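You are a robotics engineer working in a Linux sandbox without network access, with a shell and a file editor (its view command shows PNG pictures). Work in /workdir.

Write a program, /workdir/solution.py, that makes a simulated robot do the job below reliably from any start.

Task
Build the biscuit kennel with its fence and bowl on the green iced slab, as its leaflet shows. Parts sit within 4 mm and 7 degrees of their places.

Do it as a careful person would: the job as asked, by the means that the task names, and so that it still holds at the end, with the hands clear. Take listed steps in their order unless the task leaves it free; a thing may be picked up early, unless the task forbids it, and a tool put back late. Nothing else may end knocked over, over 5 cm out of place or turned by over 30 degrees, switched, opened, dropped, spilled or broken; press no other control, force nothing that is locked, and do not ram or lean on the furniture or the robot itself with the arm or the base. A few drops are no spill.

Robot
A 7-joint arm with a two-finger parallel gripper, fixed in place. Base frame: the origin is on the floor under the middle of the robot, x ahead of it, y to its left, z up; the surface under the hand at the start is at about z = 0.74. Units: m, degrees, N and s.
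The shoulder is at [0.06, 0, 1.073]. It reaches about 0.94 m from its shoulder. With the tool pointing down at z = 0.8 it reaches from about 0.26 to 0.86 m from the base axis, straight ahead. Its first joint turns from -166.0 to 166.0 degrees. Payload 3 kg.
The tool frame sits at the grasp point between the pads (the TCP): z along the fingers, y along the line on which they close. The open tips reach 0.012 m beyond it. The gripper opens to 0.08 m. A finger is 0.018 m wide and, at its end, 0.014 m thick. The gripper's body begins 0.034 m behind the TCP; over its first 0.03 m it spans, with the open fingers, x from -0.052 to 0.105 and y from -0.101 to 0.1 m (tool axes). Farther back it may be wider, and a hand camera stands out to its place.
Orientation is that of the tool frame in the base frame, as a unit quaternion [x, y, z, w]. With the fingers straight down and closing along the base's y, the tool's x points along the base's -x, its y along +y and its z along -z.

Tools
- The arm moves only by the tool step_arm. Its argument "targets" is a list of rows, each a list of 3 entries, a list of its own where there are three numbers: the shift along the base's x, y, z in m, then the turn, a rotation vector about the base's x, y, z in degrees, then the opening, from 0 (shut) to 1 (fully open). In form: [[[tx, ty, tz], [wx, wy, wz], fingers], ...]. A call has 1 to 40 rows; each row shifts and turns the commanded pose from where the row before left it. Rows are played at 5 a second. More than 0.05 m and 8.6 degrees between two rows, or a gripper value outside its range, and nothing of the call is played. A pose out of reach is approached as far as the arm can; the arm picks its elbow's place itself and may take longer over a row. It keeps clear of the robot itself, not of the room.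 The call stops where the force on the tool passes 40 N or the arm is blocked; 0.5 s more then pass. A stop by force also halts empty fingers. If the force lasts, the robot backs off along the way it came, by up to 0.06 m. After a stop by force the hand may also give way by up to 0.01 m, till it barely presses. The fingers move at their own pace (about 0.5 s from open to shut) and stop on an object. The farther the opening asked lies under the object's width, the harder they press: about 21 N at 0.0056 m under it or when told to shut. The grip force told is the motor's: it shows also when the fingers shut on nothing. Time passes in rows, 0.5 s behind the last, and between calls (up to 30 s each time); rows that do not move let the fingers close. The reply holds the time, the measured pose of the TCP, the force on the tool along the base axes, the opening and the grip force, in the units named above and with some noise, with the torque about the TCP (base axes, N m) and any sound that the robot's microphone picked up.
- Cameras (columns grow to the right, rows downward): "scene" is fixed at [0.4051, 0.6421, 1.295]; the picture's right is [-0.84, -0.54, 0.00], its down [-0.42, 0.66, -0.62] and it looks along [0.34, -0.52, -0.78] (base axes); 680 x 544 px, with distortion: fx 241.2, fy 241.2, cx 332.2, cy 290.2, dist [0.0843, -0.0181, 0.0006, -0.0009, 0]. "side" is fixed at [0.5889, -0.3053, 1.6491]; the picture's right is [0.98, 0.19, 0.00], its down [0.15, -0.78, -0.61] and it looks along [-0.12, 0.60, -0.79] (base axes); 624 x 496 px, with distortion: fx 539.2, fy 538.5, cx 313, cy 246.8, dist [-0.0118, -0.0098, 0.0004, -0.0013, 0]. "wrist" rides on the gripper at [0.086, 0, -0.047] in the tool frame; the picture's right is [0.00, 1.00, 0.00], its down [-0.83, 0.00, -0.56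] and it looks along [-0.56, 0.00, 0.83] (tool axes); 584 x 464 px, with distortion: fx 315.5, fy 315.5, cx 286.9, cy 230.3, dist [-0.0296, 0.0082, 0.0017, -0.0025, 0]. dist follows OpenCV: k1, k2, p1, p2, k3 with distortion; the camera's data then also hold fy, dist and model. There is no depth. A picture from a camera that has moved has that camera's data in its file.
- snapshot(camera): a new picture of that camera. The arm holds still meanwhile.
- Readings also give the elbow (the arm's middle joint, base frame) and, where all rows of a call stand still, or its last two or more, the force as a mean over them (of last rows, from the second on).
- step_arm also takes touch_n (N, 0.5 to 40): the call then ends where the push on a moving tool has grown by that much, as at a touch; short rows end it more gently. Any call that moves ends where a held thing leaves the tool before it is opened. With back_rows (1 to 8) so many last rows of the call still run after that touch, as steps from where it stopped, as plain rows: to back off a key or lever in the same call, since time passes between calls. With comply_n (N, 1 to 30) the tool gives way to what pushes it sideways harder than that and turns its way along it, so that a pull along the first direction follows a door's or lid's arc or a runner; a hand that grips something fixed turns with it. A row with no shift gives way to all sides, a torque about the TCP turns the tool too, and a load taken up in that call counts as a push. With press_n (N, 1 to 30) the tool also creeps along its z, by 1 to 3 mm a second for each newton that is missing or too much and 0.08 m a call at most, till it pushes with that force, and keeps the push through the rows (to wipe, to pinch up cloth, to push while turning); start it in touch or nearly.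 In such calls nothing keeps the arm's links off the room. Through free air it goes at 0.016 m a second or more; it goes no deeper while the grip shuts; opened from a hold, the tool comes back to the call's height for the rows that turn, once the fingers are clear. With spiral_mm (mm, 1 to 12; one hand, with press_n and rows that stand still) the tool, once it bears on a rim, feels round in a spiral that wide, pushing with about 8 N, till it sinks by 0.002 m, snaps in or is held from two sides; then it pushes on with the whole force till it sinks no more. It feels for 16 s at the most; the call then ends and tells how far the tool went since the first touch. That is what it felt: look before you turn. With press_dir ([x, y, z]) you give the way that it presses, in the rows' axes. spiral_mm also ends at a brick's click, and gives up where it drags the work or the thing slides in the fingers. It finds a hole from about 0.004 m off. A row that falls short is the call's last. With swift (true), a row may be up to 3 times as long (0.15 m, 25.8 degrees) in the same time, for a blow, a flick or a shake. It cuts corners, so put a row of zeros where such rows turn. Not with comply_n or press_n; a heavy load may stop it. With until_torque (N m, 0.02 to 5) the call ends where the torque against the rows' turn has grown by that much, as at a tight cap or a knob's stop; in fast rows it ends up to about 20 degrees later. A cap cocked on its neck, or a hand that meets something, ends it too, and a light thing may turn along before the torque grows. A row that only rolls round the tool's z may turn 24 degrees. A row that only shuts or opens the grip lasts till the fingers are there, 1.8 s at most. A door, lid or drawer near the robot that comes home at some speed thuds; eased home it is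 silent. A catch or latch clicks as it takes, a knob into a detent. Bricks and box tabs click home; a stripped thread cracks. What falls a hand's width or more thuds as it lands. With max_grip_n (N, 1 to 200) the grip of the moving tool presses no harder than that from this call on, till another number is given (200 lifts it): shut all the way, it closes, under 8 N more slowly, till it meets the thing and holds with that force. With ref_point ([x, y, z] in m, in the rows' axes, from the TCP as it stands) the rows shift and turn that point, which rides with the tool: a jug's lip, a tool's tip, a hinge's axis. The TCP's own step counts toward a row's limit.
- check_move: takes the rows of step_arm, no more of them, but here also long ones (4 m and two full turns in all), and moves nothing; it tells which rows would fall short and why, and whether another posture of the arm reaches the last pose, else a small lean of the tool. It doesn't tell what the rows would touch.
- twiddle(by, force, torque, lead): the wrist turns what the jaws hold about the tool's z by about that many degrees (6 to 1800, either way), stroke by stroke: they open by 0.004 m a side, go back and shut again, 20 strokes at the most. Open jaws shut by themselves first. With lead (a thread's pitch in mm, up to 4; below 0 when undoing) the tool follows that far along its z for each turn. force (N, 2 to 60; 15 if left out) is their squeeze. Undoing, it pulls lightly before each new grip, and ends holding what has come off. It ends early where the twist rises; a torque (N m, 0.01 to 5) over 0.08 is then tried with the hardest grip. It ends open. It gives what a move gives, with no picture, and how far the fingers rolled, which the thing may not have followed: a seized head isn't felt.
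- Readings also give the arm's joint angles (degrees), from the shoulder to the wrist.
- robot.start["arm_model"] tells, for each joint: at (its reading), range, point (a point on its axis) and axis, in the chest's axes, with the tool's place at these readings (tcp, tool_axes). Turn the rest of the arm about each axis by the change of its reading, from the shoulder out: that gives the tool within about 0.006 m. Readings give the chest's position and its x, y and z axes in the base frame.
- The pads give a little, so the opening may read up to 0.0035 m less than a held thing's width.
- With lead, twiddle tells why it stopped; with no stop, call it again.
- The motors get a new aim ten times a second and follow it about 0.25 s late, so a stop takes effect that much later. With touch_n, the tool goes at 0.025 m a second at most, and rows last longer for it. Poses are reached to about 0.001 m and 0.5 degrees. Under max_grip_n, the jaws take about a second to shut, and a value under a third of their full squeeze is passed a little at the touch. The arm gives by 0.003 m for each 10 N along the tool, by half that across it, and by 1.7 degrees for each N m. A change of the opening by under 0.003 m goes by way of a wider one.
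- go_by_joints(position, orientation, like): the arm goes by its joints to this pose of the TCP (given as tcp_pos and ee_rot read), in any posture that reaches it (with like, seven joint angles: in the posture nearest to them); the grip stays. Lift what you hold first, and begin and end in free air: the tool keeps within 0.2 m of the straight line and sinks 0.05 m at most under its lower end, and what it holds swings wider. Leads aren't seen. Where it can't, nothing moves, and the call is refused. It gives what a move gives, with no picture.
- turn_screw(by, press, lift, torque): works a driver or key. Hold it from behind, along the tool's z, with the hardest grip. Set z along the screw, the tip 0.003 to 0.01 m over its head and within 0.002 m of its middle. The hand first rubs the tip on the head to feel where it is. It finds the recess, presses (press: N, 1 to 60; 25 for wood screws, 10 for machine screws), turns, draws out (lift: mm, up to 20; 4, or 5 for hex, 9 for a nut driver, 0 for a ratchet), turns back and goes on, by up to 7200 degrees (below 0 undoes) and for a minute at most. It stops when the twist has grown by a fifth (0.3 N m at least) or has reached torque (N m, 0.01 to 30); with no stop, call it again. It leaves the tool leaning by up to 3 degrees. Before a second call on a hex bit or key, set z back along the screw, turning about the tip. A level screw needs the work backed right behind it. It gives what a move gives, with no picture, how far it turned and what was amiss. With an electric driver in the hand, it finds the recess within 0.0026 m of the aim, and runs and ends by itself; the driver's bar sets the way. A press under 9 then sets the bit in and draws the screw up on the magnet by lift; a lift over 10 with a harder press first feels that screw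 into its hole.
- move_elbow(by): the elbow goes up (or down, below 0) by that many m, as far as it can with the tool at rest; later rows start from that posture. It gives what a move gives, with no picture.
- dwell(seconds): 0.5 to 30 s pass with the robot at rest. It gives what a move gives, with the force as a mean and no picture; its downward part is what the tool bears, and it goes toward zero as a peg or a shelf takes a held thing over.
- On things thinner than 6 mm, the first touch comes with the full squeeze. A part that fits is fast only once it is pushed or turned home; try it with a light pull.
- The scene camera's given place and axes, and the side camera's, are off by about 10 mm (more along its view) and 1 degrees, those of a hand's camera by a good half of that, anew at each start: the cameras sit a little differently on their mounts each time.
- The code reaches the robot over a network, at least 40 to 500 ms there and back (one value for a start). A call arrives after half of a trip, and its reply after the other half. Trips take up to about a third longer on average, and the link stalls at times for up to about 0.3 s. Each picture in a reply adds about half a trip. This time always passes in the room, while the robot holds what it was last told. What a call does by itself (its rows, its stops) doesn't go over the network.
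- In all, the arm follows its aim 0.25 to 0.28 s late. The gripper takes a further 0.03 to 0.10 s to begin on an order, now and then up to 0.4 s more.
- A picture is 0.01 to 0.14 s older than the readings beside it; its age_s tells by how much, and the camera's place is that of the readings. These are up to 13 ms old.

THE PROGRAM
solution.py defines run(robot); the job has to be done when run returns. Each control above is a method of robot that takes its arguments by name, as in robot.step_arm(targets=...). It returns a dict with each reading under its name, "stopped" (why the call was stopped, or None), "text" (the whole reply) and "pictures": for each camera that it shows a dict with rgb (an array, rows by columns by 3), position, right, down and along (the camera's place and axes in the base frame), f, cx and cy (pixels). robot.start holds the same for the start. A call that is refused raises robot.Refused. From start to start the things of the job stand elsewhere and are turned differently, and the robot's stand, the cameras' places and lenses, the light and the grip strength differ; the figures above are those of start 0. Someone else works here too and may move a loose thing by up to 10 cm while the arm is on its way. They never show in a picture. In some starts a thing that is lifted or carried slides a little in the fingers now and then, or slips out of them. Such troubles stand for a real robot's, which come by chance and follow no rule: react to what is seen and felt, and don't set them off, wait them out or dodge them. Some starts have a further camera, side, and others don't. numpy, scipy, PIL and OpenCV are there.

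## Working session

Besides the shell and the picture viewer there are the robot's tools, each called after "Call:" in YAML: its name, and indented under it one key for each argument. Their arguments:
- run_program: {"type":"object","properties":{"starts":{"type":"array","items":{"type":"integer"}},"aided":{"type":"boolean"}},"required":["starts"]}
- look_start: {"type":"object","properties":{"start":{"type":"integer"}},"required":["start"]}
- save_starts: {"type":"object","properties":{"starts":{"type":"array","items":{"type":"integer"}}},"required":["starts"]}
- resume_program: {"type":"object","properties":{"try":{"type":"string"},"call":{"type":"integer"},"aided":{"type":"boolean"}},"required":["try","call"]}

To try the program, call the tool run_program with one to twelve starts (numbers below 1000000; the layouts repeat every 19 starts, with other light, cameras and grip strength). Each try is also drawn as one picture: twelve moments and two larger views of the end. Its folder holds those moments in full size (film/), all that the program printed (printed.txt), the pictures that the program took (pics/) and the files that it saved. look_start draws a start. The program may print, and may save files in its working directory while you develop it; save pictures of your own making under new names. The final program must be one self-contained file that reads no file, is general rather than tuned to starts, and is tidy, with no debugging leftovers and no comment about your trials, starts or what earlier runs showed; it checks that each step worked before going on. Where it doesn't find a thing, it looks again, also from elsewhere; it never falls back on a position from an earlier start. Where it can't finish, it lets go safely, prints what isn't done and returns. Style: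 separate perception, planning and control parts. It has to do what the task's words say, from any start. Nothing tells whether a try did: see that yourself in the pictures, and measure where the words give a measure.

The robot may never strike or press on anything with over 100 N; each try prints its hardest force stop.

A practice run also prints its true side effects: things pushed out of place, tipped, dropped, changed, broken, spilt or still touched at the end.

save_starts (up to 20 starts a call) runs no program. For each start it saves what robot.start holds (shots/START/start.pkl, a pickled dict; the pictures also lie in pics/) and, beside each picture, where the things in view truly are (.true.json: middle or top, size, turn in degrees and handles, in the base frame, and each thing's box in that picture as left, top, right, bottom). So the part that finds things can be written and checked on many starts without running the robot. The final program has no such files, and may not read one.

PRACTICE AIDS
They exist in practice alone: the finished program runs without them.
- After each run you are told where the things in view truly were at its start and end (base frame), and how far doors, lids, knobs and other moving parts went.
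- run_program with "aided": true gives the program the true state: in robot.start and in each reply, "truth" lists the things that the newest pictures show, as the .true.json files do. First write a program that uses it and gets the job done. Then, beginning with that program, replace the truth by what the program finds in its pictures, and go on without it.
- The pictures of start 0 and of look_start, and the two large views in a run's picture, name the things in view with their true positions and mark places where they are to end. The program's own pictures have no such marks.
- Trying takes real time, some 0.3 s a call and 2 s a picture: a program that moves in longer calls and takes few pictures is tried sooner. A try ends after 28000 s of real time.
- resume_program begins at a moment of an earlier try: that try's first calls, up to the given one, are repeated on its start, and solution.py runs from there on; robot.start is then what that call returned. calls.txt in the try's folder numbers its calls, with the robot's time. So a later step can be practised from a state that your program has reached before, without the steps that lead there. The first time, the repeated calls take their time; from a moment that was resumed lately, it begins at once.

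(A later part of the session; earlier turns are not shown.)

View /workdir/dev/a.png

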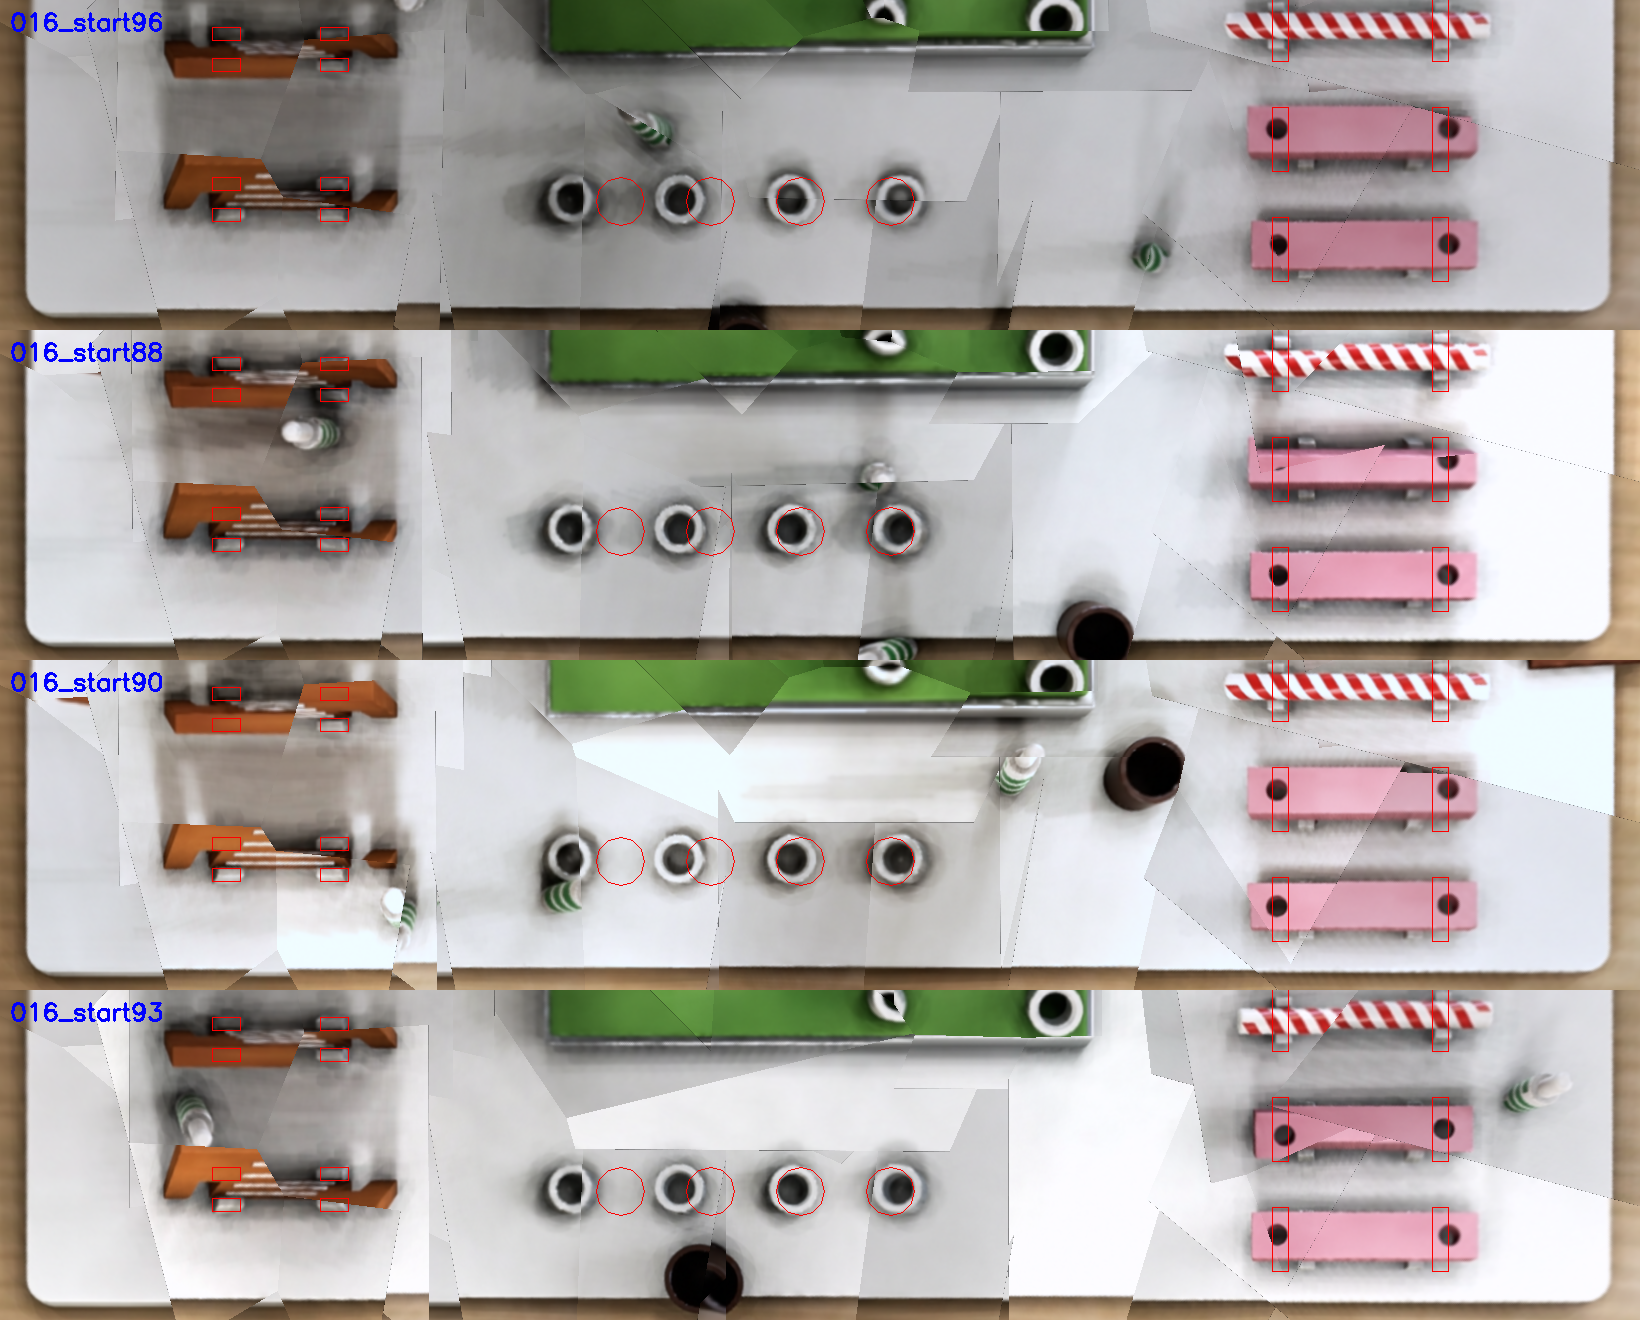

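```bash
cd /workdir/dev; wc -l src/*; cat src/00_head.py src/10_kit.py
```

```text
   140 src/00_head.py
   222 src/10_kit.py
   631 src/20_perception.py
   491 src/30_planning.py
   119 src/40_control.py
   370 src/50_job.py
  1973 total
"""Builds the biscuit kennel, its bowl and its fence on the iced slab.

Lengths are in mm and angles in degrees, except in the calls to the robot.  Poses are 4 x 4 matrices.  Most work is
done in the board frame: the origin lies on the baking board under its middle, x runs along the board toward the
fence, y toward the leaflet and z up.  The file has five parts: geometry, the kit, perception, planning and control,
followed by the job itself.
"""
import itertools
from collections import Counter
from contextlib import suppress
from dataclasses import dataclass, field, replace
from functools import cache, cached_property

import cv2
import numpy as np
from scipy.spatial import ConvexHull
from scipy.spatial.transform import Rotation


class Trouble(Exception):
    """A step has not gone as planned."""


# ======================================================================================================================
# Geometry
# ======================================================================================================================

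def move(x=0.0, y=0.0, z=0.0):
    pose = np.eye(4)
    pose[:3, 3] = x, y, z
    return pose


def turn(x=0.0, y=0.0, z=0.0):
    """The pose that turns by this rotation vector."""
    pose = np.eye(4)
    pose[:3, :3] = cv2.Rodrigues(np.radians([x, y, z]).astype(float))[0]
    return pose


def frame(axes, place):
    pose = move(*place)
    pose[:3, :3] = Rotation.from_matrix(axes).as_matrix()
    return pose


def inverse(pose):
    out = np.eye(4)
    out[:3, :3] = pose[:3, :3].T
    out[:3, 3] = -pose[:3, :3].T @ pose[:3, 3]
    return out


def apply(pose, points):
    return np.asarray(points, float) @ pose[:3, :3].T + pose[:3, 3]


def twist(six):
    return move(*six[:3]) @ turn(*six[3:])


def rotation_vector(axes):
    return Rotation.from_matrix(axes).as_rotvec(degrees=True)


def difference(start, end):
    """Shift and rotation vector from one pose to another, in the axes that both are given in."""
    return np.r_[end[:3, 3] - start[:3, 3], rotation_vector(end[:3, :3] @ start[:3, :3].T)]


def far_apart(one, other, distance, angle):
    change = difference(one, other)
    return length(change[:3]) > distance or length(change[3:]) > angle


def length(vector):
    return float(np.linalg.norm(vector))


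def unit(vector):
    return np.asarray(vector, float) / max(length(vector), 1e-12)


def bearing(vector):
    return float(np.degrees(np.arctan2(vector[1], vector[0])))


def angle_between(a, b):
    return float(np.degrees(np.arccos(np.clip(unit(a) @ unit(b), -1, 1))))


def swing(start, end):
    """The smallest turn that takes one direction into another."""
    return turn(*unit(np.cross(start, end)) * angle_between(start, end))


def about(point, motion):
    """The motion, made about a point instead of the origin."""
    return move(*point) @ motion @ move(*-np.asarray(point))


def wrap(angle):
    return (angle + 180) % 360 - 180


def box(x0, x1, y0, y1, z0, z1):
    return np.array(list(itertools.product((x0, x1), (y0, y1), (z0, z1))), float)


def prism(outline, half):
    """A convex outline in the xz plane, drawn out along y."""
    return np.array([(x, y, z) for x, z in outline for y in (-half, half)], float)


def lathe(profile, sides=32):
    """A convex (radius, height) profile, turned about z."""
    around = np.arange(sides) * 2 * np.pi / sides
    return np.array([(r * np.cos(a), r * np.sin(a), z) for r, z in profile for a in around])


def mirrored(outline):
    return [(-x, z) for x, z in outline]


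def lattice(low, high, spacing):
    """Evenly spread points in a box, its faces included."""
    axes = [np.linspace(a, b, int(np.ceil((b - a) / spacing)) + 1) for a, b in zip(low, high)]
    return np.stack(np.meshgrid(*axes, indexing='ij'), axis=-1).reshape(-1, len(axes))


def some(points, count):
    return points[np.random.default_rng(0).permutation(len(points))[:count]]


def without(things, thing):
    return [other for other in things if other is not thing]


def ramp(value, zero, one):
    return np.clip((value - zero) / (one - zero), 0, 1)


# ======================================================================================================================
# The kit: shapes of the parts, of the slab and of the hand, and where the leaflet puts each part
# ======================================================================================================================

TABLE = -9.0                        # height of the table top
LAWN = 18.0                         # height of the slab's green icing
LAWN_MIDDLE, LAWN_SIZE = (0, 55), (260, 175)
KENNEL = move(-50, 60, LAWN)
SLOPE = 35.0                        # of the roof
SOCKETS = (32, -13), (112, -13), (112, 35), (112, 115)
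BOWL_RING = 64, 73
DOWN = np.diag([-1.0, 1.0, -1.0, 1.0])      # the tool pointing down, its camera looking along x


class Solid:
    """A convex piece of one colour.  Pieces of one group merge into a single outline."""

    def __init__(self, corners, colour='white', group=0):
        self.corners, self.colour, self.group = corners, colour, group
        self.planes = np.unique(ConvexHull(corners).equations.round(4), axis=0)
        self.middle = corners.mean(axis=0)
        self.radius = np.linalg.norm(corners - self.middle, axis=1).max()

    def distance(self, points):
        """How far outside the points are, at least; below zero inside."""
        return (points @ self.planes[:, :3].T + self.planes[:, 3]).max(axis=1)

    def surface(self, spacing):
        points = lattice(self.corners.min(axis=0), self.corners.max(axis=0), spacing)
        heights = points @ self.planes[:, :3].T + self.planes[:, 3]
        points = points - heights.max(axis=1, keepdims=True) * self.planes[heights.argmax(axis=1), :3]
        return points[(abs(heights.max(axis=1)) < spacing / 2) & (self.distance(points) < 0.3)]


@dataclass(eq=False)
class Kind:
    """A kind of thing.  The colour of its first solid is the one that it is known by."""
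    name: str
    solids: list
    round: bool = False                                 # about its z axis
    flips: list = field(default_factory=list)           # other poses in which it looks and fits the same
    rests: list = field(default_factory=list)           # turns in which it comes to rest, the usual one first
    stands: list = field(default_factory=list)          # turns to set it down in, the handiest first
    entry: float = 0.0                                  # height over its seat at which it is clear of its neighbours
    snug: bool = True                                   # it is pushed into its seat, and not just laid there

    def __post_init__(self):
        self.colour = self.solids[0].colour
        self.corners = np.vstack([solid.corners for solid in self.solids])
        self.low, self.high = self.corners.min(axis=0), self.corners.max(axis=0)
        self.middle, self.radius = (self.low + self.high) / 2, length(self.high - self.low) / 2

    def distance(self, points, colour=None):
        return np.min([s.distance(points) for s in self.solids if colour in (None, s.colour)], axis=0)

    @cached_property
    def trim(self):
        """Its pieces of other colours, or else a speck."""
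        return Kind(self.name, [s for s in self.solids if s.colour != self.colour] or [Solid(box(*(0, 0.01) * 3))])

    @cached_property
    def cloud(self):
        """Points that cover its surface."""
        return np.vstack([self.corners] + [solid.surface(4) for solid in self.solids])

    @cached_property
    def core(self):
        """Points inside its coloured body."""
        points = lattice(self.low + 1.5, self.high - 1.5, 2.5)
        return some(points[self.distance(points, self.colour) < -1], 120)

    @cached_property
    def halo(self):
        """Points a little way outside it."""
        points = lattice(self.low - 9, self.high + 9, 3)
        return some(points[abs(self.distance(points) - 7) < 2], 160)


@dataclass(eq=False)
class Thing:
    kind: Kind
    pose: np.ndarray
    quality: float = 1.0            # how well the pictures bear the pose out, from 0 to 1

    @property
    def middle(self):
        return apply(self.pose, self.kind.middle)

    def distance(self, points):
        return self.kind.distance(apply(inverse(self.pose), points))

    def off(self, place):
        """How far it is from a place, and by what angle."""
        turns = [(inverse(place @ flip) @ self.pose)[:3, :3] for flip in [UPRIGHT] + self.kind.flips]
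        angles = [angle_between(axes[:, 2], (0, 0, 1)) if self.kind.round else length(rotation_vector(axes))
                  for axes in turns]
        return length(self.middle - apply(place, self.kind.middle)), min(angles)


def biscuit(outlines):
    """An upright biscuit from the convex pieces of its outline, each given for one side of its middle."""
    return [Solid(prism(side, 3.8), 'biscuit') for piece in outlines for side in (piece, mirrored(piece))]


def gable(arch):
    """A gable whose lower edge follows the arch from its middle to the slot for the side wall."""
    def top(x):
        return x, 99.8 - x * np.tan(np.radians(SLOPE))
    middle = [[a, b, top(b[0]), top(a[0])] for a, b in zip(arch, arch[1:]) if a[0] < b[0]]
    foot = [(35.2, 0.2), (44.8, 0.2), (44.8, 27.8), (35.2, 27.8)]
    leg = [(44.8, 0.2), (57.7, 0.2), top(57.7), top(44.8)]
    lip = [(51.8, 53.8), (57.2, 50.0), (66.4, 63.1), (61.0, 66.9)]
    return biscuit(middle + [foot, leg, lip])


def side_wall():
    return biscuit([[(0, 0.2), (33.2, 0.2), (35.2, 2.2), (35.2, 61.8), (0, 61.8)],
                    [(35.2, 29), (44.8, 29), (44.8, 61.8), (35.2, 61.8)],
                    [(44.8, 2.2), (46.8, 0.2), (57.7, 0.2), (57.7, 61.8), (44.8, 61.8)]])


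def slab():
    (x, y), (long, wide) = LAWN_MIDDLE, LAWN_SIZE
    layers = [box(-long / 2 + inset, long / 2 - inset, -wide / 2 + inset, wide / 2 - inset, -depth, -depth)
              for inset, depth in ((2, 0.2), (0.3, 2), (0.3, 5.5))]
    solids = [Solid(np.vstack(layers) + (x, y, LAWN), 'lawn')]
    icing = [lathe([(12, 0), (12, 11)]) + (*place, LAWN) for place in SOCKETS]
    icing.append(lathe([(21, 0), (21, 6)]) + (*BOWL_RING, LAWN))
    jaw = [(0, 0), (6, 0), (6, 9), (1.6, 9), (0, 6.8)]
    for row, side in itertools.product((-40, 40), (0, 180)):
        place = KENNEL @ move(y=row) @ turn(z=side)
        icing.append(apply(place @ move(x=58.8), prism(jaw, 4.9)))
        icing += [apply(place @ move(x=26.5) @ turn(z=way) @ move(x=4.8), prism(jaw, 6.3)) for way in (-90, 90)]
    return solids + [Solid(corners, group=1) for corners in icing]


def board():
    """The baking board with the low holders that the parts come in."""
    holders = [lathe([(12, 0), (12, 7)], 12) + (x, -111, 0) for x in (-100, -55, -10, 35)]
    holders += [box(-7, 7, 4.6, 11, 0, 10) * (1, side, 1) + (x, y, 0)
                for x in (-297, -243) for y in (-110, -35, 40, 115) for side in (-1, 1)]
    holders += [box(-4, 4, -16, 16, 0, 7) + (x, y, 0) for x in (230, 310) for y in (-135, -80, -25)]
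    return [Solid(corners) for corners in [box(-400, 400, -165, 165, TABLE, 0)] + holders]


ABOUT = turn(z=180)
UPRIGHT, ON_SIDE, ON_FACE, OVERTURNED = np.eye(4), turn(y=90), turn(x=90), turn(x=180)
PLATE = dict(flips=[ABOUT], rests=[UPRIGHT, ON_FACE])
GABLE = dict(stands=[UPRIGHT, turn(y=-82.1), ON_FACE], entry=14, **PLATE)
ARCH = [(0, 51), (8.5, 48.7), (14.7, 42.5), (17, 34), (17, 0.2), (35.2, 0.2)]

CLOSED_GABLE = Kind('closed gable', gable([(0, 0.2), (35.2, 0.2)]), **GABLE)
DOORWAY_GABLE = Kind('doorway gable', gable(ARCH), **GABLE)
GABLES = CLOSED_GABLE, DOORWAY_GABLE
WALL = Kind('side wall', side_wall(), stands=[UPRIGHT, ON_SIDE, ON_FACE], entry=82, **PLATE)
ROOF = Kind('roof', [Solid(box(-32.8, 32.8, -61.8, 61.8, 0.2, 6), 'cocoa'),
                     Solid(lathe([(8.9, 6), (8.9, 19), (4.3, 23.8)]), 'red', group=1)],
            flips=[ABOUT], rests=[UPRIGHT, turn(y=152.5)], stands=[UPRIGHT, turn(x=75), turn(y=152.5)], entry=18,
            snug=False)
STICK = Kind('ridge stick', [Solid(lathe([(5.9, -58), (5.9, 58)]), 'red'),
                             Solid(lathe([(5.9, 58), (5.9, 61.8)])), Solid(lathe([(5.9, -58), (5.9, -61.8)]))],
             round=True, flips=[OVERTURNED], rests=[ON_SIDE], stands=[ON_SIDE], entry=14, snug=False)
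BOWL = Kind('bowl', [Solid(lathe([(14.8, 0.2), (15.8, 1.2), (15.8, 17), (14.8, 18)]), 'carob')],
            round=True, rests=[UPRIGHT, ON_SIDE], stands=[UPRIGHT, turn(y=35), ON_SIDE], entry=14)
POST = Kind('post', [Solid(lathe([(6.9, 4), (6.9, 29)]), 'mint'),
                     Solid(lathe([(5.3, 0.1), (6.9, 2), (6.9, 4)])), Solid(lathe([(6.9, 29), (6.9, 33.6)])),
                     Solid(lathe([(3.9, 33.6), (3.9, 47.8), (2.2, 50)]))],
            round=True, rests=[UPRIGHT, ON_SIDE], stands=[UPRIGHT, ON_SIDE], entry=22)
RAIL = Kind('rail', [Solid(box(-53.8, 53.8, -10.8, 10.8, -3.8, 3.8), 'pink')],
            flips=[ABOUT, OVERTURNED, ABOUT @ OVERTURNED], rests=[UPRIGHT, ON_FACE], stands=[UPRIGHT, turn(x=64)],
            entry=22)

SLAB = Thing(Kind('slab', slab()), np.eye(4))
BARE_SLAB = Kind('slab', SLAB.kind.solids[:1])
BOARD = Thing(Kind('board', board()), np.eye(4))
FINGER = Kind('finger', [Solid(box(-10, 10, 0, 14.5, -8, 12.5)),
                         Solid(np.vstack([box(-10, 10, 3, 15, -1, 0), box(-12, 12, 8, 29, -60, -22)]))])


def fingers(tool, opening):
    return [Thing(FINGER, tool @ side @ move(y=opening / 2)) for side in (UPRIGHT, ABOUT)]


def off_slab(x, y):
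    """How far these places are from the slab, seen from above; below zero on it."""
    return np.maximum(abs(x - LAWN_MIDDLE[0]) - LAWN_SIZE[0] / 2, abs(y - LAWN_MIDDLE[1]) - LAWN_SIZE[1] / 2)


def ground(x, y):
    """The height of what lies under these places: table, board or slab."""
    return np.where(off_slab(x, y) <= 0, LAWN, np.where((abs(x) <= 400) & (abs(y) <= 165), 0.0, TABLE))


@dataclass(eq=False)
class Seat:
    name: str
    kind: Kind
    pose: np.ndarray
    drop: float = 0.0               # the part is let go this much higher, where the fingers have no room

    def takes(self, thing):
        """Whether the thing sits here, with a margin for the error of measuring it."""
        distance, angle = thing.off(self.pose)
        return thing.kind is self.kind and distance < 3 and angle < 5


def leaflet():
    """The places of all parts, in the leaflet's order."""
    ridge = KENNEL @ move(z=100)
    return [Seat('back gable', CLOSED_GABLE, KENNEL @ move(y=40)),
            Seat('front gable', DOORWAY_GABLE, KENNEL @ move(y=-40)),
            Seat('right wall', WALL, KENNEL @ move(x=40) @ turn(z=90)),
            Seat('left wall', WALL, KENNEL @ move(x=-40) @ turn(z=90)),
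            Seat('left roof', ROOF, ridge @ turn(y=-SLOPE) @ move(x=-34.6)),
            Seat('right roof', ROOF, ridge @ turn(y=SLOPE) @ move(x=34.6)),
            Seat('ridge stick', STICK, ridge @ move(z=6.3) @ turn(z=90) @ ON_SIDE, drop=4),
            Seat('bowl', BOWL, move(*BOWL_RING, LAWN)),
            *(Seat(f'post {n + 1}', POST, move(*place, LAWN)) for n, place in enumerate(SOCKETS)),
            Seat('side rail', RAIL, move(112, 75, LAWN + 38) @ turn(z=90)),
            Seat('front rail', RAIL, move(72, -13, LAWN + 38))]
```

```bash
cd /workdir/dev; cat src/30_planning.py
```

```text
# ======================================================================================================================
# Planning
# ======================================================================================================================

CAMERA = np.array([86.0, 0.0, -47.0])       # in the tool frame
# The hand as boxes in the tool frame that reach back to the arm: x from, x to, half width, front end.
HAND = np.array([(-23, 23, 101, -34), (-33, 33, 102, -60), (-53, 0, 18, -44), (70, 109, 17, -45), (0, 80, 20, -56),
                 (-55, 55, 55, -95), (-80, 80, 80, -150)], float)
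# A finger in the same way: half width along x, thickness, front end.
FINGERS = np.array([(9, 14, 12), (10, 21, -7), (11, 28, -15)], float)
# The room: the leaflet leans back behind the board, and a tall cupboard stands past the end with the racks.
ROOM = np.vstack([apply(move(y=186) @ turn(x=-30), lattice((-215, 0, 0), (220, 0, 310), 8)),
                  lattice((-437, -260, 0), (-437, 330, 450), 10)])
LEANS = 0, 8, -8, 16, -16, 24, -24, 32, -32, 39, -39, 45
WIDE_PLAY, TIGHT_PLAY = 14, 6               # how much wider than a part the fingers open to take it
LEAVING_PLAY = 9                            # and to let it go
CARRY_HEIGHT = 62.0                         # things are carried no lower, so that they clear a post wherever it stands


def pointing(place, heading, lean=0.0):
    """A tool pose.  The camera looks toward the heading, and a lean above zero raises it."""
    return move(*place) @ turn(z=heading) @ turn(y=lean) @ DOWN


def split_turn(tool):
    """The heading of a tool pose, and the rotation vector that leans it from there."""
    axis = np.cross((0, 0, -1), tool[:3, 2])
    lean = unit(axis) * angle_between((0, 0, -1), tool[:3, 2])
    return bearing(-(turn(*-lean) @ tool)[:3, 0]), lean


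class Reach:
    """What the arm can reach with its elbow up.  `board` is the board's pose in the base frame."""

    def __init__(self, start):
        model = start['arm_model']
        points, axes = np.array(model['point']) * 1000, np.array(model['axis'])
        self.base_shoulder = np.array(start['chest position']) * 1000 + points[1] @ np.array(start['chest axes'])
        self.upper, self.fore = length(points[3] - points[1]), length(points[5] - points[3])
        self.crank = angle_between(points[5] - points[3], axes[4])
        hand = np.array(model['tcp']) * 1000 - points[5]
        self.ahead, self.aside = hand @ axes[6], length(np.cross(hand, axes[6]))
        self.roll_range = model['range'][6]
        self.board = np.eye(4)

    @property
    def shoulder(self):
        return apply(inverse(self.board), self.base_shoulder)

    def posture(self, tool):
        """The stretch that is left in mm, and the bend and the roll of the wrist."""
        along = tool[:3, 2]
        hub = tool[:3, 3] - self.ahead * along - self.shoulder
        outward = unit(hub - (hub @ along) * along)
        wrist = hub - self.aside * outward
        span = length(wrist)
        cosine = (self.fore ** 2 + span ** 2 - self.upper ** 2) / (2 * self.fore * span)
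        dip = np.arccos(min(cosine, 1)) + np.radians(self.crank) - np.arcsin(wrist[2] / span)
        forearm = np.r_[unit(wrist[:2]) * np.cos(dip), -np.sin(dip)]
        bend = bearing((forearm @ along, forearm @ outward)) if outward[:2] @ hub[:2] > 0 else -90
        middle = np.mean(self.roll_range)
        roll = middle + wrap(bearing((-outward @ tool[:3, 0], outward @ tool[:3, 1])) - middle)
        return self.upper + self.fore - span, bend, roll

    def strain(self, tool):
        """A cost that grows toward the limits of the arm, and is infinite past them."""
        spare, bend, roll = self.posture(tool)
        margins = np.array([(spare - 5) / 5, (bend - 7) / 3, (160 - bend) / 6,
                            (roll - self.roll_range[0] - 8) / 8, (self.roll_range[1] - 8 - roll) / 8])
        return np.inf if margins.min() < 0 else 1.5 * float(np.exp(-margins).sum())

    def drawn_in(self, tool, spare=8):
        """The pose, moved toward the robot as far as it takes to reach it."""
        inward = unit((self.shoulder - tool[:3, 3]) * (1, 1, 0))
        while self.posture(tool)[0] < spare:
            tool = move(*inward) @ tool
        return tool


@cache
def fixtures():
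    """Points on what stays where it is: the room, the table, the board and the slab."""
    flat = lattice((-430, -205), (480, 190), 5)
    raised = np.vstack([BOARD.kind.cloud, SLAB.kind.cloud])
    return np.vstack([ROOM, np.c_[flat, ground(*flat.T)], raised[raised[:, 2] > 1]])


def within(points, low, high):
    x, y, z = points.T
    inside = (x > low[0]) & (x < high[0]) & (y > low[1]) & (y < high[1]) & (z > low[2]) & (z < high[2])
    return points.compress(inside, axis=0)


def nearest(*outside):
    """The least distance of points from boxes, given how far outside they are along each axis."""
    return float(np.sqrt(sum(np.maximum(d, 0) ** 2 for d in outside).min(initial=400)))


def finger_gap(points, opening, stroke=0.0):
    """The room that points in the tool frame leave around the fingers, which close by the stroke."""
    (x, y, z), (half, thick, tip) = points.T, FINGERS.T[:, :, None]
    return nearest(abs(x) - half, np.maximum((opening - stroke) / 2 - abs(y), abs(y) - opening / 2 - thick), z - tip)


def hand_gap(points):
    (x, y, z), (back, front, wide, end) = points.T, HAND.T[:, :, None]
    return nearest(np.maximum(back - x, x - front), abs(y) - wide, z - end)


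def crowding(at_fingers, at_hand):
    """A cost that grows as the hand comes close to something, and is infinite where it is too close."""
    if at_fingers < 1.2 or at_hand < 4:
        return np.inf
    return float(2 * np.exp(-(at_fingers - 1.2) / 2) + 3 * np.exp(-(at_hand - 4) / 4))


class Obstacles:
    """The fixtures and the given things, as points in the order of their x."""

    def __init__(self, things, lowest=-np.inf):
        self.things = [BOARD, SLAB] + things
        points = np.vstack([fixtures()] + [apply(thing.pose, thing.kind.cloud) for thing in things])
        points = points[points[:, 2] > lowest]
        self.points, self.xs = points[points[:, 0].argsort()], np.sort(points[:, 0])

    def near(self, pose, low, high):
        """The points within a box that is given in the frame of a pose, in that frame."""
        corners = apply(pose, box(*np.c_[low, high].ravel()))
        first, last = self.xs.searchsorted((corners[:, 0].min(), corners[:, 0].max()))
        points = within(self.points[first:last], corners.min(axis=0), corners.max(axis=0))
        return within(apply(inverse(pose), points), low, high)

    def gaps(self, tool, opening, stroke=0.0):
        """The room left around the fingers and around the rest of the hand."""
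        tips = apply(tool, box(-9, 9, -opening / 2 - 14, opening / 2 + 14, 12, 12))
        points = self.near(tool, (-31, -opening / 2 - 48, -60), (31, opening / 2 + 48, 32))
        at_fingers = min(finger_gap(points, opening, stroke), (tips[:, 2] - ground(*tips[:, :2].T)).min())
        return at_fingers, hand_gap(self.near(tool, (-100, -122, -260), (129, 122, -14))) if at_fingers > 1 else 0

    def gap(self, thing):
        """The room left around a thing."""
        points = self.near(thing.pose, thing.kind.low - 30, thing.kind.high + 30)
        return float(thing.kind.distance(points).min(initial=30))


@dataclass
class Hold:
    """A way to hold a part."""
    cost: float
    pose: np.ndarray                # the tool in the part's frame
    width: float                    # of the part between the pads
    play: float = WIDE_PLAY

    def opening(self, extra=0.0):
        return min(self.width + self.play + extra, 80)

    @property
    def leaving(self):
        return min(self.width + min(self.play, LEAVING_PLAY), 80)


def usual_holds(kind):
    """Holds for a part that stands as it came, each as its cost and its pose, and the part's width there."""
    if kind in GABLES:
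        return [(abs(a) / 20 + abs(x) / 20 + (z > 81), pointing((x, 0, z), 0, a)) for a in LEANS[:11]
                for x, z in ((0, 81), (0, 88), (12, 81), (-12, 81), (24, 73), (-24, 73))], 8
    if kind is WALL:
        return [(abs(a) / 20 + abs(x) / 12, pointing((x, 0, 52), 0, a))
                for a in LEANS + (-45,) for x in (0, -18, 18, -36, 36)], 8
    if kind is ROOF:
        return [(abs(a) / 20 + back / 2, turn(z=heading) @ pointing((back, 0, knob_height(a)), 0, a) @ move(z=-2.5))
                for a in LEANS for heading in range(0, 180, 15) for back in ((0, 4) if a > 30 else (0,))], 18
    if kind is STICK:
        return [(abs(a) / 20 + up / 10 + (up > 9) + abs(x) / 12, ON_SIDE.T @ pointing((x, 0, up), 0, a))
                for a in LEANS[:9] for up in (6, 8.5, 10) for x in (0, 20, -20, 40, -40)], 12
    if kind is BOWL:
        return [(abs(a) / 20 + z / 6, pointing((0, 0, z), 0, a) @ move(z=-2.5))
                for a in LEANS + (55, 65) for z in (17.5, 20, 22)], 32
    if kind is POST:
        return [(abs(a) / 25 + z / 20, pointing((0, 0, z), 0, a) @ move(z=-2.5 - back))
                for a in LEANS + (52, 60, 68, 76) for z, back in ((27, 0), (33, 0), (28, 5))], 14
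    return [(abs(a) / 20 + up / 6 + abs(x) / 14, pointing((x, 0, up), 0, a))
            for a in LEANS[:9] for up in (3, 6.5, 9.5) for x in (0, 14, -14, 28, -28, 42, -42)], 22


def knob_height(lean):
    return 8 + 9.5 * np.cos(np.radians(lean)) + 9 * abs(np.sin(np.radians(lean)))


def tip_holds(lying, sites, width, depths, leans):
    """Holds for a part that lies low in a certain turn.  The pads reach a depth under a site with their lowest end."""
    found = []
    for site, depth, lean, heading in itertools.product(sites, depths, leans, (0, 180)):
        tool = pointing((0, 0, 0), heading, lean)
        lowest = apply(tool, (-9 * np.sign(lean), 0, 12))
        place = apply(lying, site) - lowest - (0, 0, depth)
        cost = 3 + (max(depths) - depth) / 2 + abs(apply(lying, np.subtract(site, sites[0]))[0]) / 30
        found.append(Hold(cost, lying.T @ move(*place) @ tool, width))
    return found


def fallen_holds(kind):
    """Holds for a part that has fallen over."""
    steep = 0, -22, 30, 38, 45, 52, 60
    if kind in GABLES:
        return tip_holds(ON_FACE, [(46.5, 3.8, 34.3), (-46.5, 3.8, 34.3)], 68.2, (5, 2.5), steep)
    if kind is WALL:
        return tip_holds(ON_FACE, [(x, 3.8, 31) for x in (0, 22, -22, 50, -50)], 61.6, (5, 2.5), steep)
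    if kind is ROOF:
        return [hold for lying, z in ((turn(z=90), 6), (turn(z=90) @ OVERTURNED, 0))
                for hold in tip_holds(lying, [(0, y, z) for y in (0, 45, -45)], 65.6, (4.2, 2.5), steep)]
    if kind is STICK:
        return tip_holds(ON_SIDE, [(0, 0, z) for z in sorted(range(-56, 57, 7), key=abs)], 12, (4.4,), steep[:4])
    if kind is POST:
        return (tip_holds(ON_SIDE, [(0, 0, z) for z in (28, 20, 12, 6)], 14, (5.4, 3.5), steep)
                + tip_holds(ON_SIDE, [(0, 0, 44)], 7.8, (4.5,), (0, 20))
                + tip_holds(turn(z=90) @ ON_SIDE, [(0, y, 25) for y in (0, 5, -5)], 50, (5.4,), (0, 15, -15)))
    if kind is BOWL:
        return (tip_holds(ON_SIDE, [(0, 0, 9)], 32, (9, 5), steep) + tip_holds(OVERTURNED, [(0, 0, 0)], 32, (12,), steep)
                + tip_holds(turn(z=90) @ ON_SIDE, [(-10, 0, 9)], 18, (10,), (0, 15, -15)))
    return (tip_holds(ON_FACE, [(x, 10.8, 0) for x in (0, 20, -20, 40, -40)], 8, (10,), (0, 20, -20))
            + tip_holds(UPRIGHT, [(x, 0, 3.8) for x in (0, 25, -25, 42, -42)], 22, (5,), steep[2:]))


@cache
def holds(kind):
    """All ways to hold a kind of part that keep the hand clear of it, the cheapest first."""
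    ways, width = usual_holds(kind)
    found = [Hold(cost, pose, width) for cost, pose in ways] + fallen_holds(kind)
    for hold in found:
        points = apply(inverse(hold.pose), kind.cloud)
        hold.cost += 2 * crowding(finger_gap(points, hold.opening()), hand_gap(points))
    found += [replace(hold, cost=hold.cost + 4, play=TIGHT_PLAY) for hold in found]
    return sorted((hold for hold in found if hold.cost < np.inf), key=lambda hold: hold.cost)


def equals(kind, pose, cost=0.0, leaning=False):
    """The poses that are as good as this one, with their costs.  A gable may lean a little in its rack or clips."""
    poses = [pose @ flip for flip in [UPRIGHT] + kind.flips]
    if kind.round:
        poses = [one @ turn(z=spin) for one in poses for spin in range(0, 360, 15)]
    leaning = leaning and kind in GABLES and pose[2, 2] > 0.98
    tilts = (0, 1.5, -1.5, 3, -3, 4.5, -4.5, 6, -6, 7, -7, 8, -8) if leaning else (0,)
    return [(cost + 0.5 * abs(tilt), one @ turn(x=tilt)) for tilt in tilts for one in poses]


def spare_parts(seat, seats, things):
    """The things of the seat's kind that have no seat yet."""
    return [thing for thing in things if thing.kind is seat.kind and not any(other.takes(thing) for other in seats)]


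@dataclass
class Transfer:
    """How to take a thing and where to put it."""
    cost: float
    thing: Thing
    hold: Hold
    pick: np.ndarray                # the tool in the frame of the thing as it stands
    opening: float
    place: np.ndarray               # the part in the board frame
    places: list                    # all that it could go to, with their costs
    seat: Seat                      # None if the part is only set down


class Planner:
    def __init__(self, reach):
        self.reach = reach
        self.hemmed_in = None       # the place of a part for whose sake seated ones are being taken out

    # ---- What to move next

    def next_transfer(self, seat, seats, things):
        """The transfer that fills the seat or, failing that, helps toward it.

        What has fallen on the slab is taken first, while there is most room around it.
        """
        def urgent(thing):
            hemmed_in = self.hemmed_in is not None and length(thing.middle - self.hemmed_in) < 15
            return hemmed_in or off_slab(*thing.middle[:2]) < 15 and not any(other.takes(thing) for other in seats)

        built = [thing for other in seats[:seats.index(seat)] for thing in things if other.takes(thing)]
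        movable = [thing for thing in things if thing not in built]
        strays = sorted(filter(urgent, movable), key=lambda thing: -thing.middle[2])
        plans = (plan for parts in [[stray] for stray in strays] + [spare_parts(seat, seats, things)]
                 for plan in self.proposals(seat, parts, movable, built))
        return next(filter(None, plans), None)

    def proposals(self, seat, parts, movable, built):
        """Transfers that move one of the parts or make room for that, each if it is possible, the most direct first."""
        things = movable + built

        def to_seat(part, others):
            places = equals(seat.kind, move(z=seat.drop) @ seat.pose, leaning=True)
            return self.transfer(part, places, others, seat) if part.kind is seat.kind else None

        def aside(thing):
            return self.set_aside(thing, without(things, thing))

        def blockers(part):
            rest = without(movable, part)
            return in_the_way(part, rest) + in_the_way(Thing(seat.kind, seat.pose), rest)

        def making_room_for(way):
            for part in parts:
                neighbours = [other for other in without(movable, part) if length(other.middle - part.middle) < 200]
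                if neighbours and way(part, built):
                    for neighbour in sorted(neighbours, key=lambda other: length(other.middle - part.middle))[:4]:
                        if way(part, without(without(things, part), neighbour)):
                            yield aside(neighbour)

        parts = sorted(parts, key=lambda part: (len(blockers(part)), part.off(seat.pose)[0]))
        for candidate in parts:
            for blocker in blockers(candidate):
                yield from map(aside, in_the_way(blocker, without(movable, blocker)) + [blocker])
            yield to_seat(candidate, without(things, candidate))
        yield from making_room_for(to_seat)
        yield from map(aside, parts)
        yield from making_room_for(self.set_aside)
        for part in parts:
            if built and part.quality > 0.6 and self.set_aside(part, without(movable, part)):
                self.hemmed_in = part.middle
                yield aside(built[-1])

    def set_aside(self, thing, others):
        """The best way to set a thing down at a free place, in the handiest turn that it can be brought into."""
        plans = (self.transfer(thing, self.parking(thing, stand, others), others) for stand in thing.kind.stands)
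        return next(filter(None, plans), None) if self.can_take(thing, others) else None

    def place_for(self, held, hold, places, others):
        """The best of the places for the thing in the fingers, as it is held now, or None."""
        return self.putting(held.kind, places, replace(hold, pose=inverse(held.pose)), Obstacles(others))[1]

    def wiggle(self, thing, tool, opening, others):
        """By what angle a held thing that sticks may be twisted to and fro about the vertical."""
        obstacles = Obstacles(others)
        for angle in (20, 10, 5) * (thing.kind in (BOWL, POST)):
            ends = [about(thing.middle, turn(z=way * angle)) @ tool for way in (-1, 1)]
            if all(self.reach.strain(end) + crowding(*obstacles.gaps(end, opening)) < np.inf for end in ends):
                return angle
        return 1.5

    def parking(self, thing, stand, others):
        """Free places on the board for a thing in a certain turn, with their costs.

        Where the turn is only a step toward a handier one, the cost of the next step counts as well.
        """
        def standing(spot, heading, turned):
            floor = apply(turned, kind.corners - kind.middle)[:, 2].min()
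            return move(*spot[:2], -floor) @ turn(z=heading) @ turned @ move(*-kind.middle)

        def onward(parked):
            headings = range(0, 1 if kind.round and handier[0] is UPRIGHT else 360, 30)
            poses = [standing(parked.middle, heading, handier[0]) for heading in headings]
            plan = self.transfer(parked, [equal for pose in poses for equal in equals(kind, pose)], others)
            return plan.cost if plan else 40

        kind, obstacles, found, chosen = thing.kind, Obstacles(others, lowest=1), [], []
        handier = [other for other, this in zip(kind.stands, kind.stands[1:]) if this is stand]
        for spot in lattice((-340, -140, 0), (340, 140, 0), 20):
            away = length((spot - thing.middle)[:2])
            if away < 40 or off_slab(*spot[:2]) < 45 or self.reach.posture(pointing(spot + (0, 0, 20), 90))[0] < 40:
                continue
            for heading in range(0, 1 if kind.round and stand is UPRIGHT else 360 if handier else 180, 30):
                parked = Thing(kind, standing(spot, heading, stand))
                if (ground(*apply(parked.pose, kind.corners)[:, :2].T) == 0).all() and (gap := obstacles.gap(parked)) > 10:
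                    found.append((away / 300 + (30 - gap) / 8, parked))
        for cost, parked in sorted(found, key=lambda entry: entry[0]):
            if len(chosen) < 10 and all(np.any(np.array(parked.off(pose)) > (70, 40)) for _, pose in chosen):
                chosen.append((cost + (onward(parked) if handier else 0), parked.pose))
        return [equal for cost, pose in chosen for equal in equals(kind, pose, cost)]

    # ---- How to hold it

    def cheapest(self, kind, poses, hold, obstacles, opening, heights):
        """Of these poses of a part, the one at which the hand holds it with the least trouble, and its cost."""
        ranked = []
        for cost, pose in poses:
            tool = pose @ hold.pose
            if tool[2, 2] < -0.17 and abs(tool[2, 1]) < 0.75:
                cost += (angle_between(tool[:3, 2], (0, 0, -1)) / 40) ** 2 + abs(self.reach.posture(tool)[2] + 20) / 400
                ranked.append((cost + max(self.reach.strain(move(z=z) @ tool) for z in heights), pose))
        best = np.inf, None
        for cost, pose in sorted(ranked, key=lambda entry: entry[0]):
            if cost >= best[0]:
                break
            tool = pose @ hold.pose
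            cost += crowding(*obstacles.gaps(tool, opening(tool), opening(tool) - hold.width - 4))
            if cost < best[0]:
                eye = apply(tool, CAMERA + (0, 0, -40))
                cost += 3 * hidden(eye, apply(pose, kind.core[:12]), obstacles.things).mean()
                best = min(best, (cost, pose), key=lambda entry: entry[0])
        return best

    def taking(self, thing, hold, obstacles):
        """The best way to get a hold on a thing: its cost, the tool in the thing's frame and the opening."""
        def opening(tool):
            off_centre = (inverse(tool) @ thing.pose @ np.r_[0, 0, hold.pose[2, 3], 1])[1]
            return hold.opening(2 * abs(off_centre) if thing.kind in GABLES else 0)

        stands = equals(thing.kind, thing.pose, leaning=True)
        cost, stand = self.cheapest(thing.kind, stands, hold, obstacles, opening, (0, 20))
        if stand is None:
            return np.inf, None, None
        return cost, inverse(thing.pose) @ stand @ hold.pose, opening(stand @ hold.pose)

    def putting(self, kind, places, hold, obstacles):
        return self.cheapest(kind, places, hold, obstacles, lambda _: hold.leaving, (0, kind.entry))

    def can_take(self, thing, others):
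        obstacles = Obstacles(others)
        return any(self.taking(thing, hold, obstacles)[0] < np.inf for hold in holds(thing.kind))

    def transfer(self, thing, places, others, seat=None):
        """The best way to bring a thing to one of the places, or None."""
        obstacles, best = Obstacles(others), None
        for hold in holds(thing.kind):
            limit = best.cost if best else np.inf
            if hold.cost >= limit:
                break
            taking, pick, opening = self.taking(thing, hold, obstacles)
            if hold.cost + taking < limit:
                putting, place = self.putting(thing.kind, places, hold, obstacles)
                if hold.cost + taking + putting < limit:
                    best = Transfer(hold.cost + taking + putting, thing, hold, pick, opening, place, places, seat)
        return best

    # ---- Where to look from, and how to get there

    def viewpoint(self, target, heading, lean, height, obstacles):
        """A safe tool pose near that height whose camera sees the target clear of the fingers."""
        tool = pointing((0, 0, height), heading, lean)
        camera, sight = apply(tool, CAMERA), tool[:3, :3] @ (-0.45, 0, 1)
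        tool = move(*(target - camera - sight * (target[2] - camera[2]) / sight[2])) @ tool
        for _ in range(60):
            tool = self.reach.drawn_in(tool, 15)
            if min(obstacles.gaps(tool, 80)) > 18:
                break
            tool = move(*unit((-tool[0, 3], -100 - tool[1, 3], 300)) * 5) @ tool
        return tool

    def lookouts(self, tool, opening, obstacles):
        """Two poses behind a grasp from which to see the part: a far one to the side and a near one in line."""
        near = self.reach.drawn_in(tool @ move(z=-45), 4)
        for aside, back in ((50, 100), (-50, 100), (25, 100), (-25, 100), (0, 100)):
            far = self.reach.drawn_in(tool @ move(y=aside, z=-back), 4)
            if all(min(obstacles.gaps(pose, opening)) > 8 for pose in self.line(far, near)[:-1]):
                return far, near
        return self.reach.drawn_in(move(z=60) @ near, 4), near

    def line(self, start, end, step=30.0):
        """Poses from one to another, one to a row, that set off and arrive gently.  The wrist rolls the way it can."""
        (heading, lean), (end_heading, end_lean) = split_turn(start), split_turn(end)
        sweep = wrap(bearing(end[:3, 3] - self.reach.shoulder) - bearing(start[:3, 3] - self.reach.shoulder))
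        roll = self.reach.posture(end)[2] - self.reach.posture(start)[2]
        spin = sweep - roll + wrap(end_heading - heading - sweep + roll)
        shift, tilt = end[:3, 3] - start[:3, 3], end_lean - lean
        rows = max(length(shift) / step, (abs(spin) + length(tilt)) / 8)
        count = int(np.ceil(max(1.5 * rows, np.sqrt(length(shift) * 15 / step), 1)))
        shares = np.arange(1, count + 1) / count
        return [move(*start[:3, 3] + s * shift) @ turn(*lean + s * tilt) @ turn(z=heading + s * spin) @ DOWN
                for s in 3 * shares ** 2 - 2 * shares ** 3]

    def crossing(self, start, end, step):
        """Poses from one to another that are in reach.  The tool goes upright if the wrist would bend back on the way."""
        way = self.line(start, end, step)
        bends = [self.reach.posture(tool)[1] for tool in [start] + way]
        if min(bends) < min(bends[0], bends[-1], 8) - 3:
            stops = [start] + [pointing(tool[:3, 3], split_turn(tool)[0]) for tool in (start, end)] + [end]
            way = [tool for a, b in zip(stops, stops[1:]) for tool in self.line(a, b, step)]
        return [self.reach.drawn_in(tool, 3) for tool in way]

    def route(self, start, end, obstacles, opening, held=None, step=30.0):
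        """Poses that lead up and across to over the end, no higher than it has to be.

        The pose of a held thing is given in the tool frame.
        """
        def clear(tool):
            if held:
                thing = Thing(held.kind, tool @ held.pose)
                if apply(thing.pose, held.kind.corners)[:, 2].min() < CARRY_HEIGHT or obstacles.gap(thing) < 12:
                    return False
            return tool[2, 3] > CARRY_HEIGHT + 15 and min(obstacles.gaps(tool, opening)) > 12

        for height in np.arange(min(start[2, 3], end[2, 3]), 480, 12):
            top = [self.reach.drawn_in(move(z=max(height - tool[2, 3], 0)) @ tool, 4) for tool in (start, end)]
            across = self.crossing(*top, step)
            if all(clear(tool) for tool in [top[0]] + across):
                return self.line(start, top[0], step) + across
        raise Trouble('there is no clear way for the hand')
```

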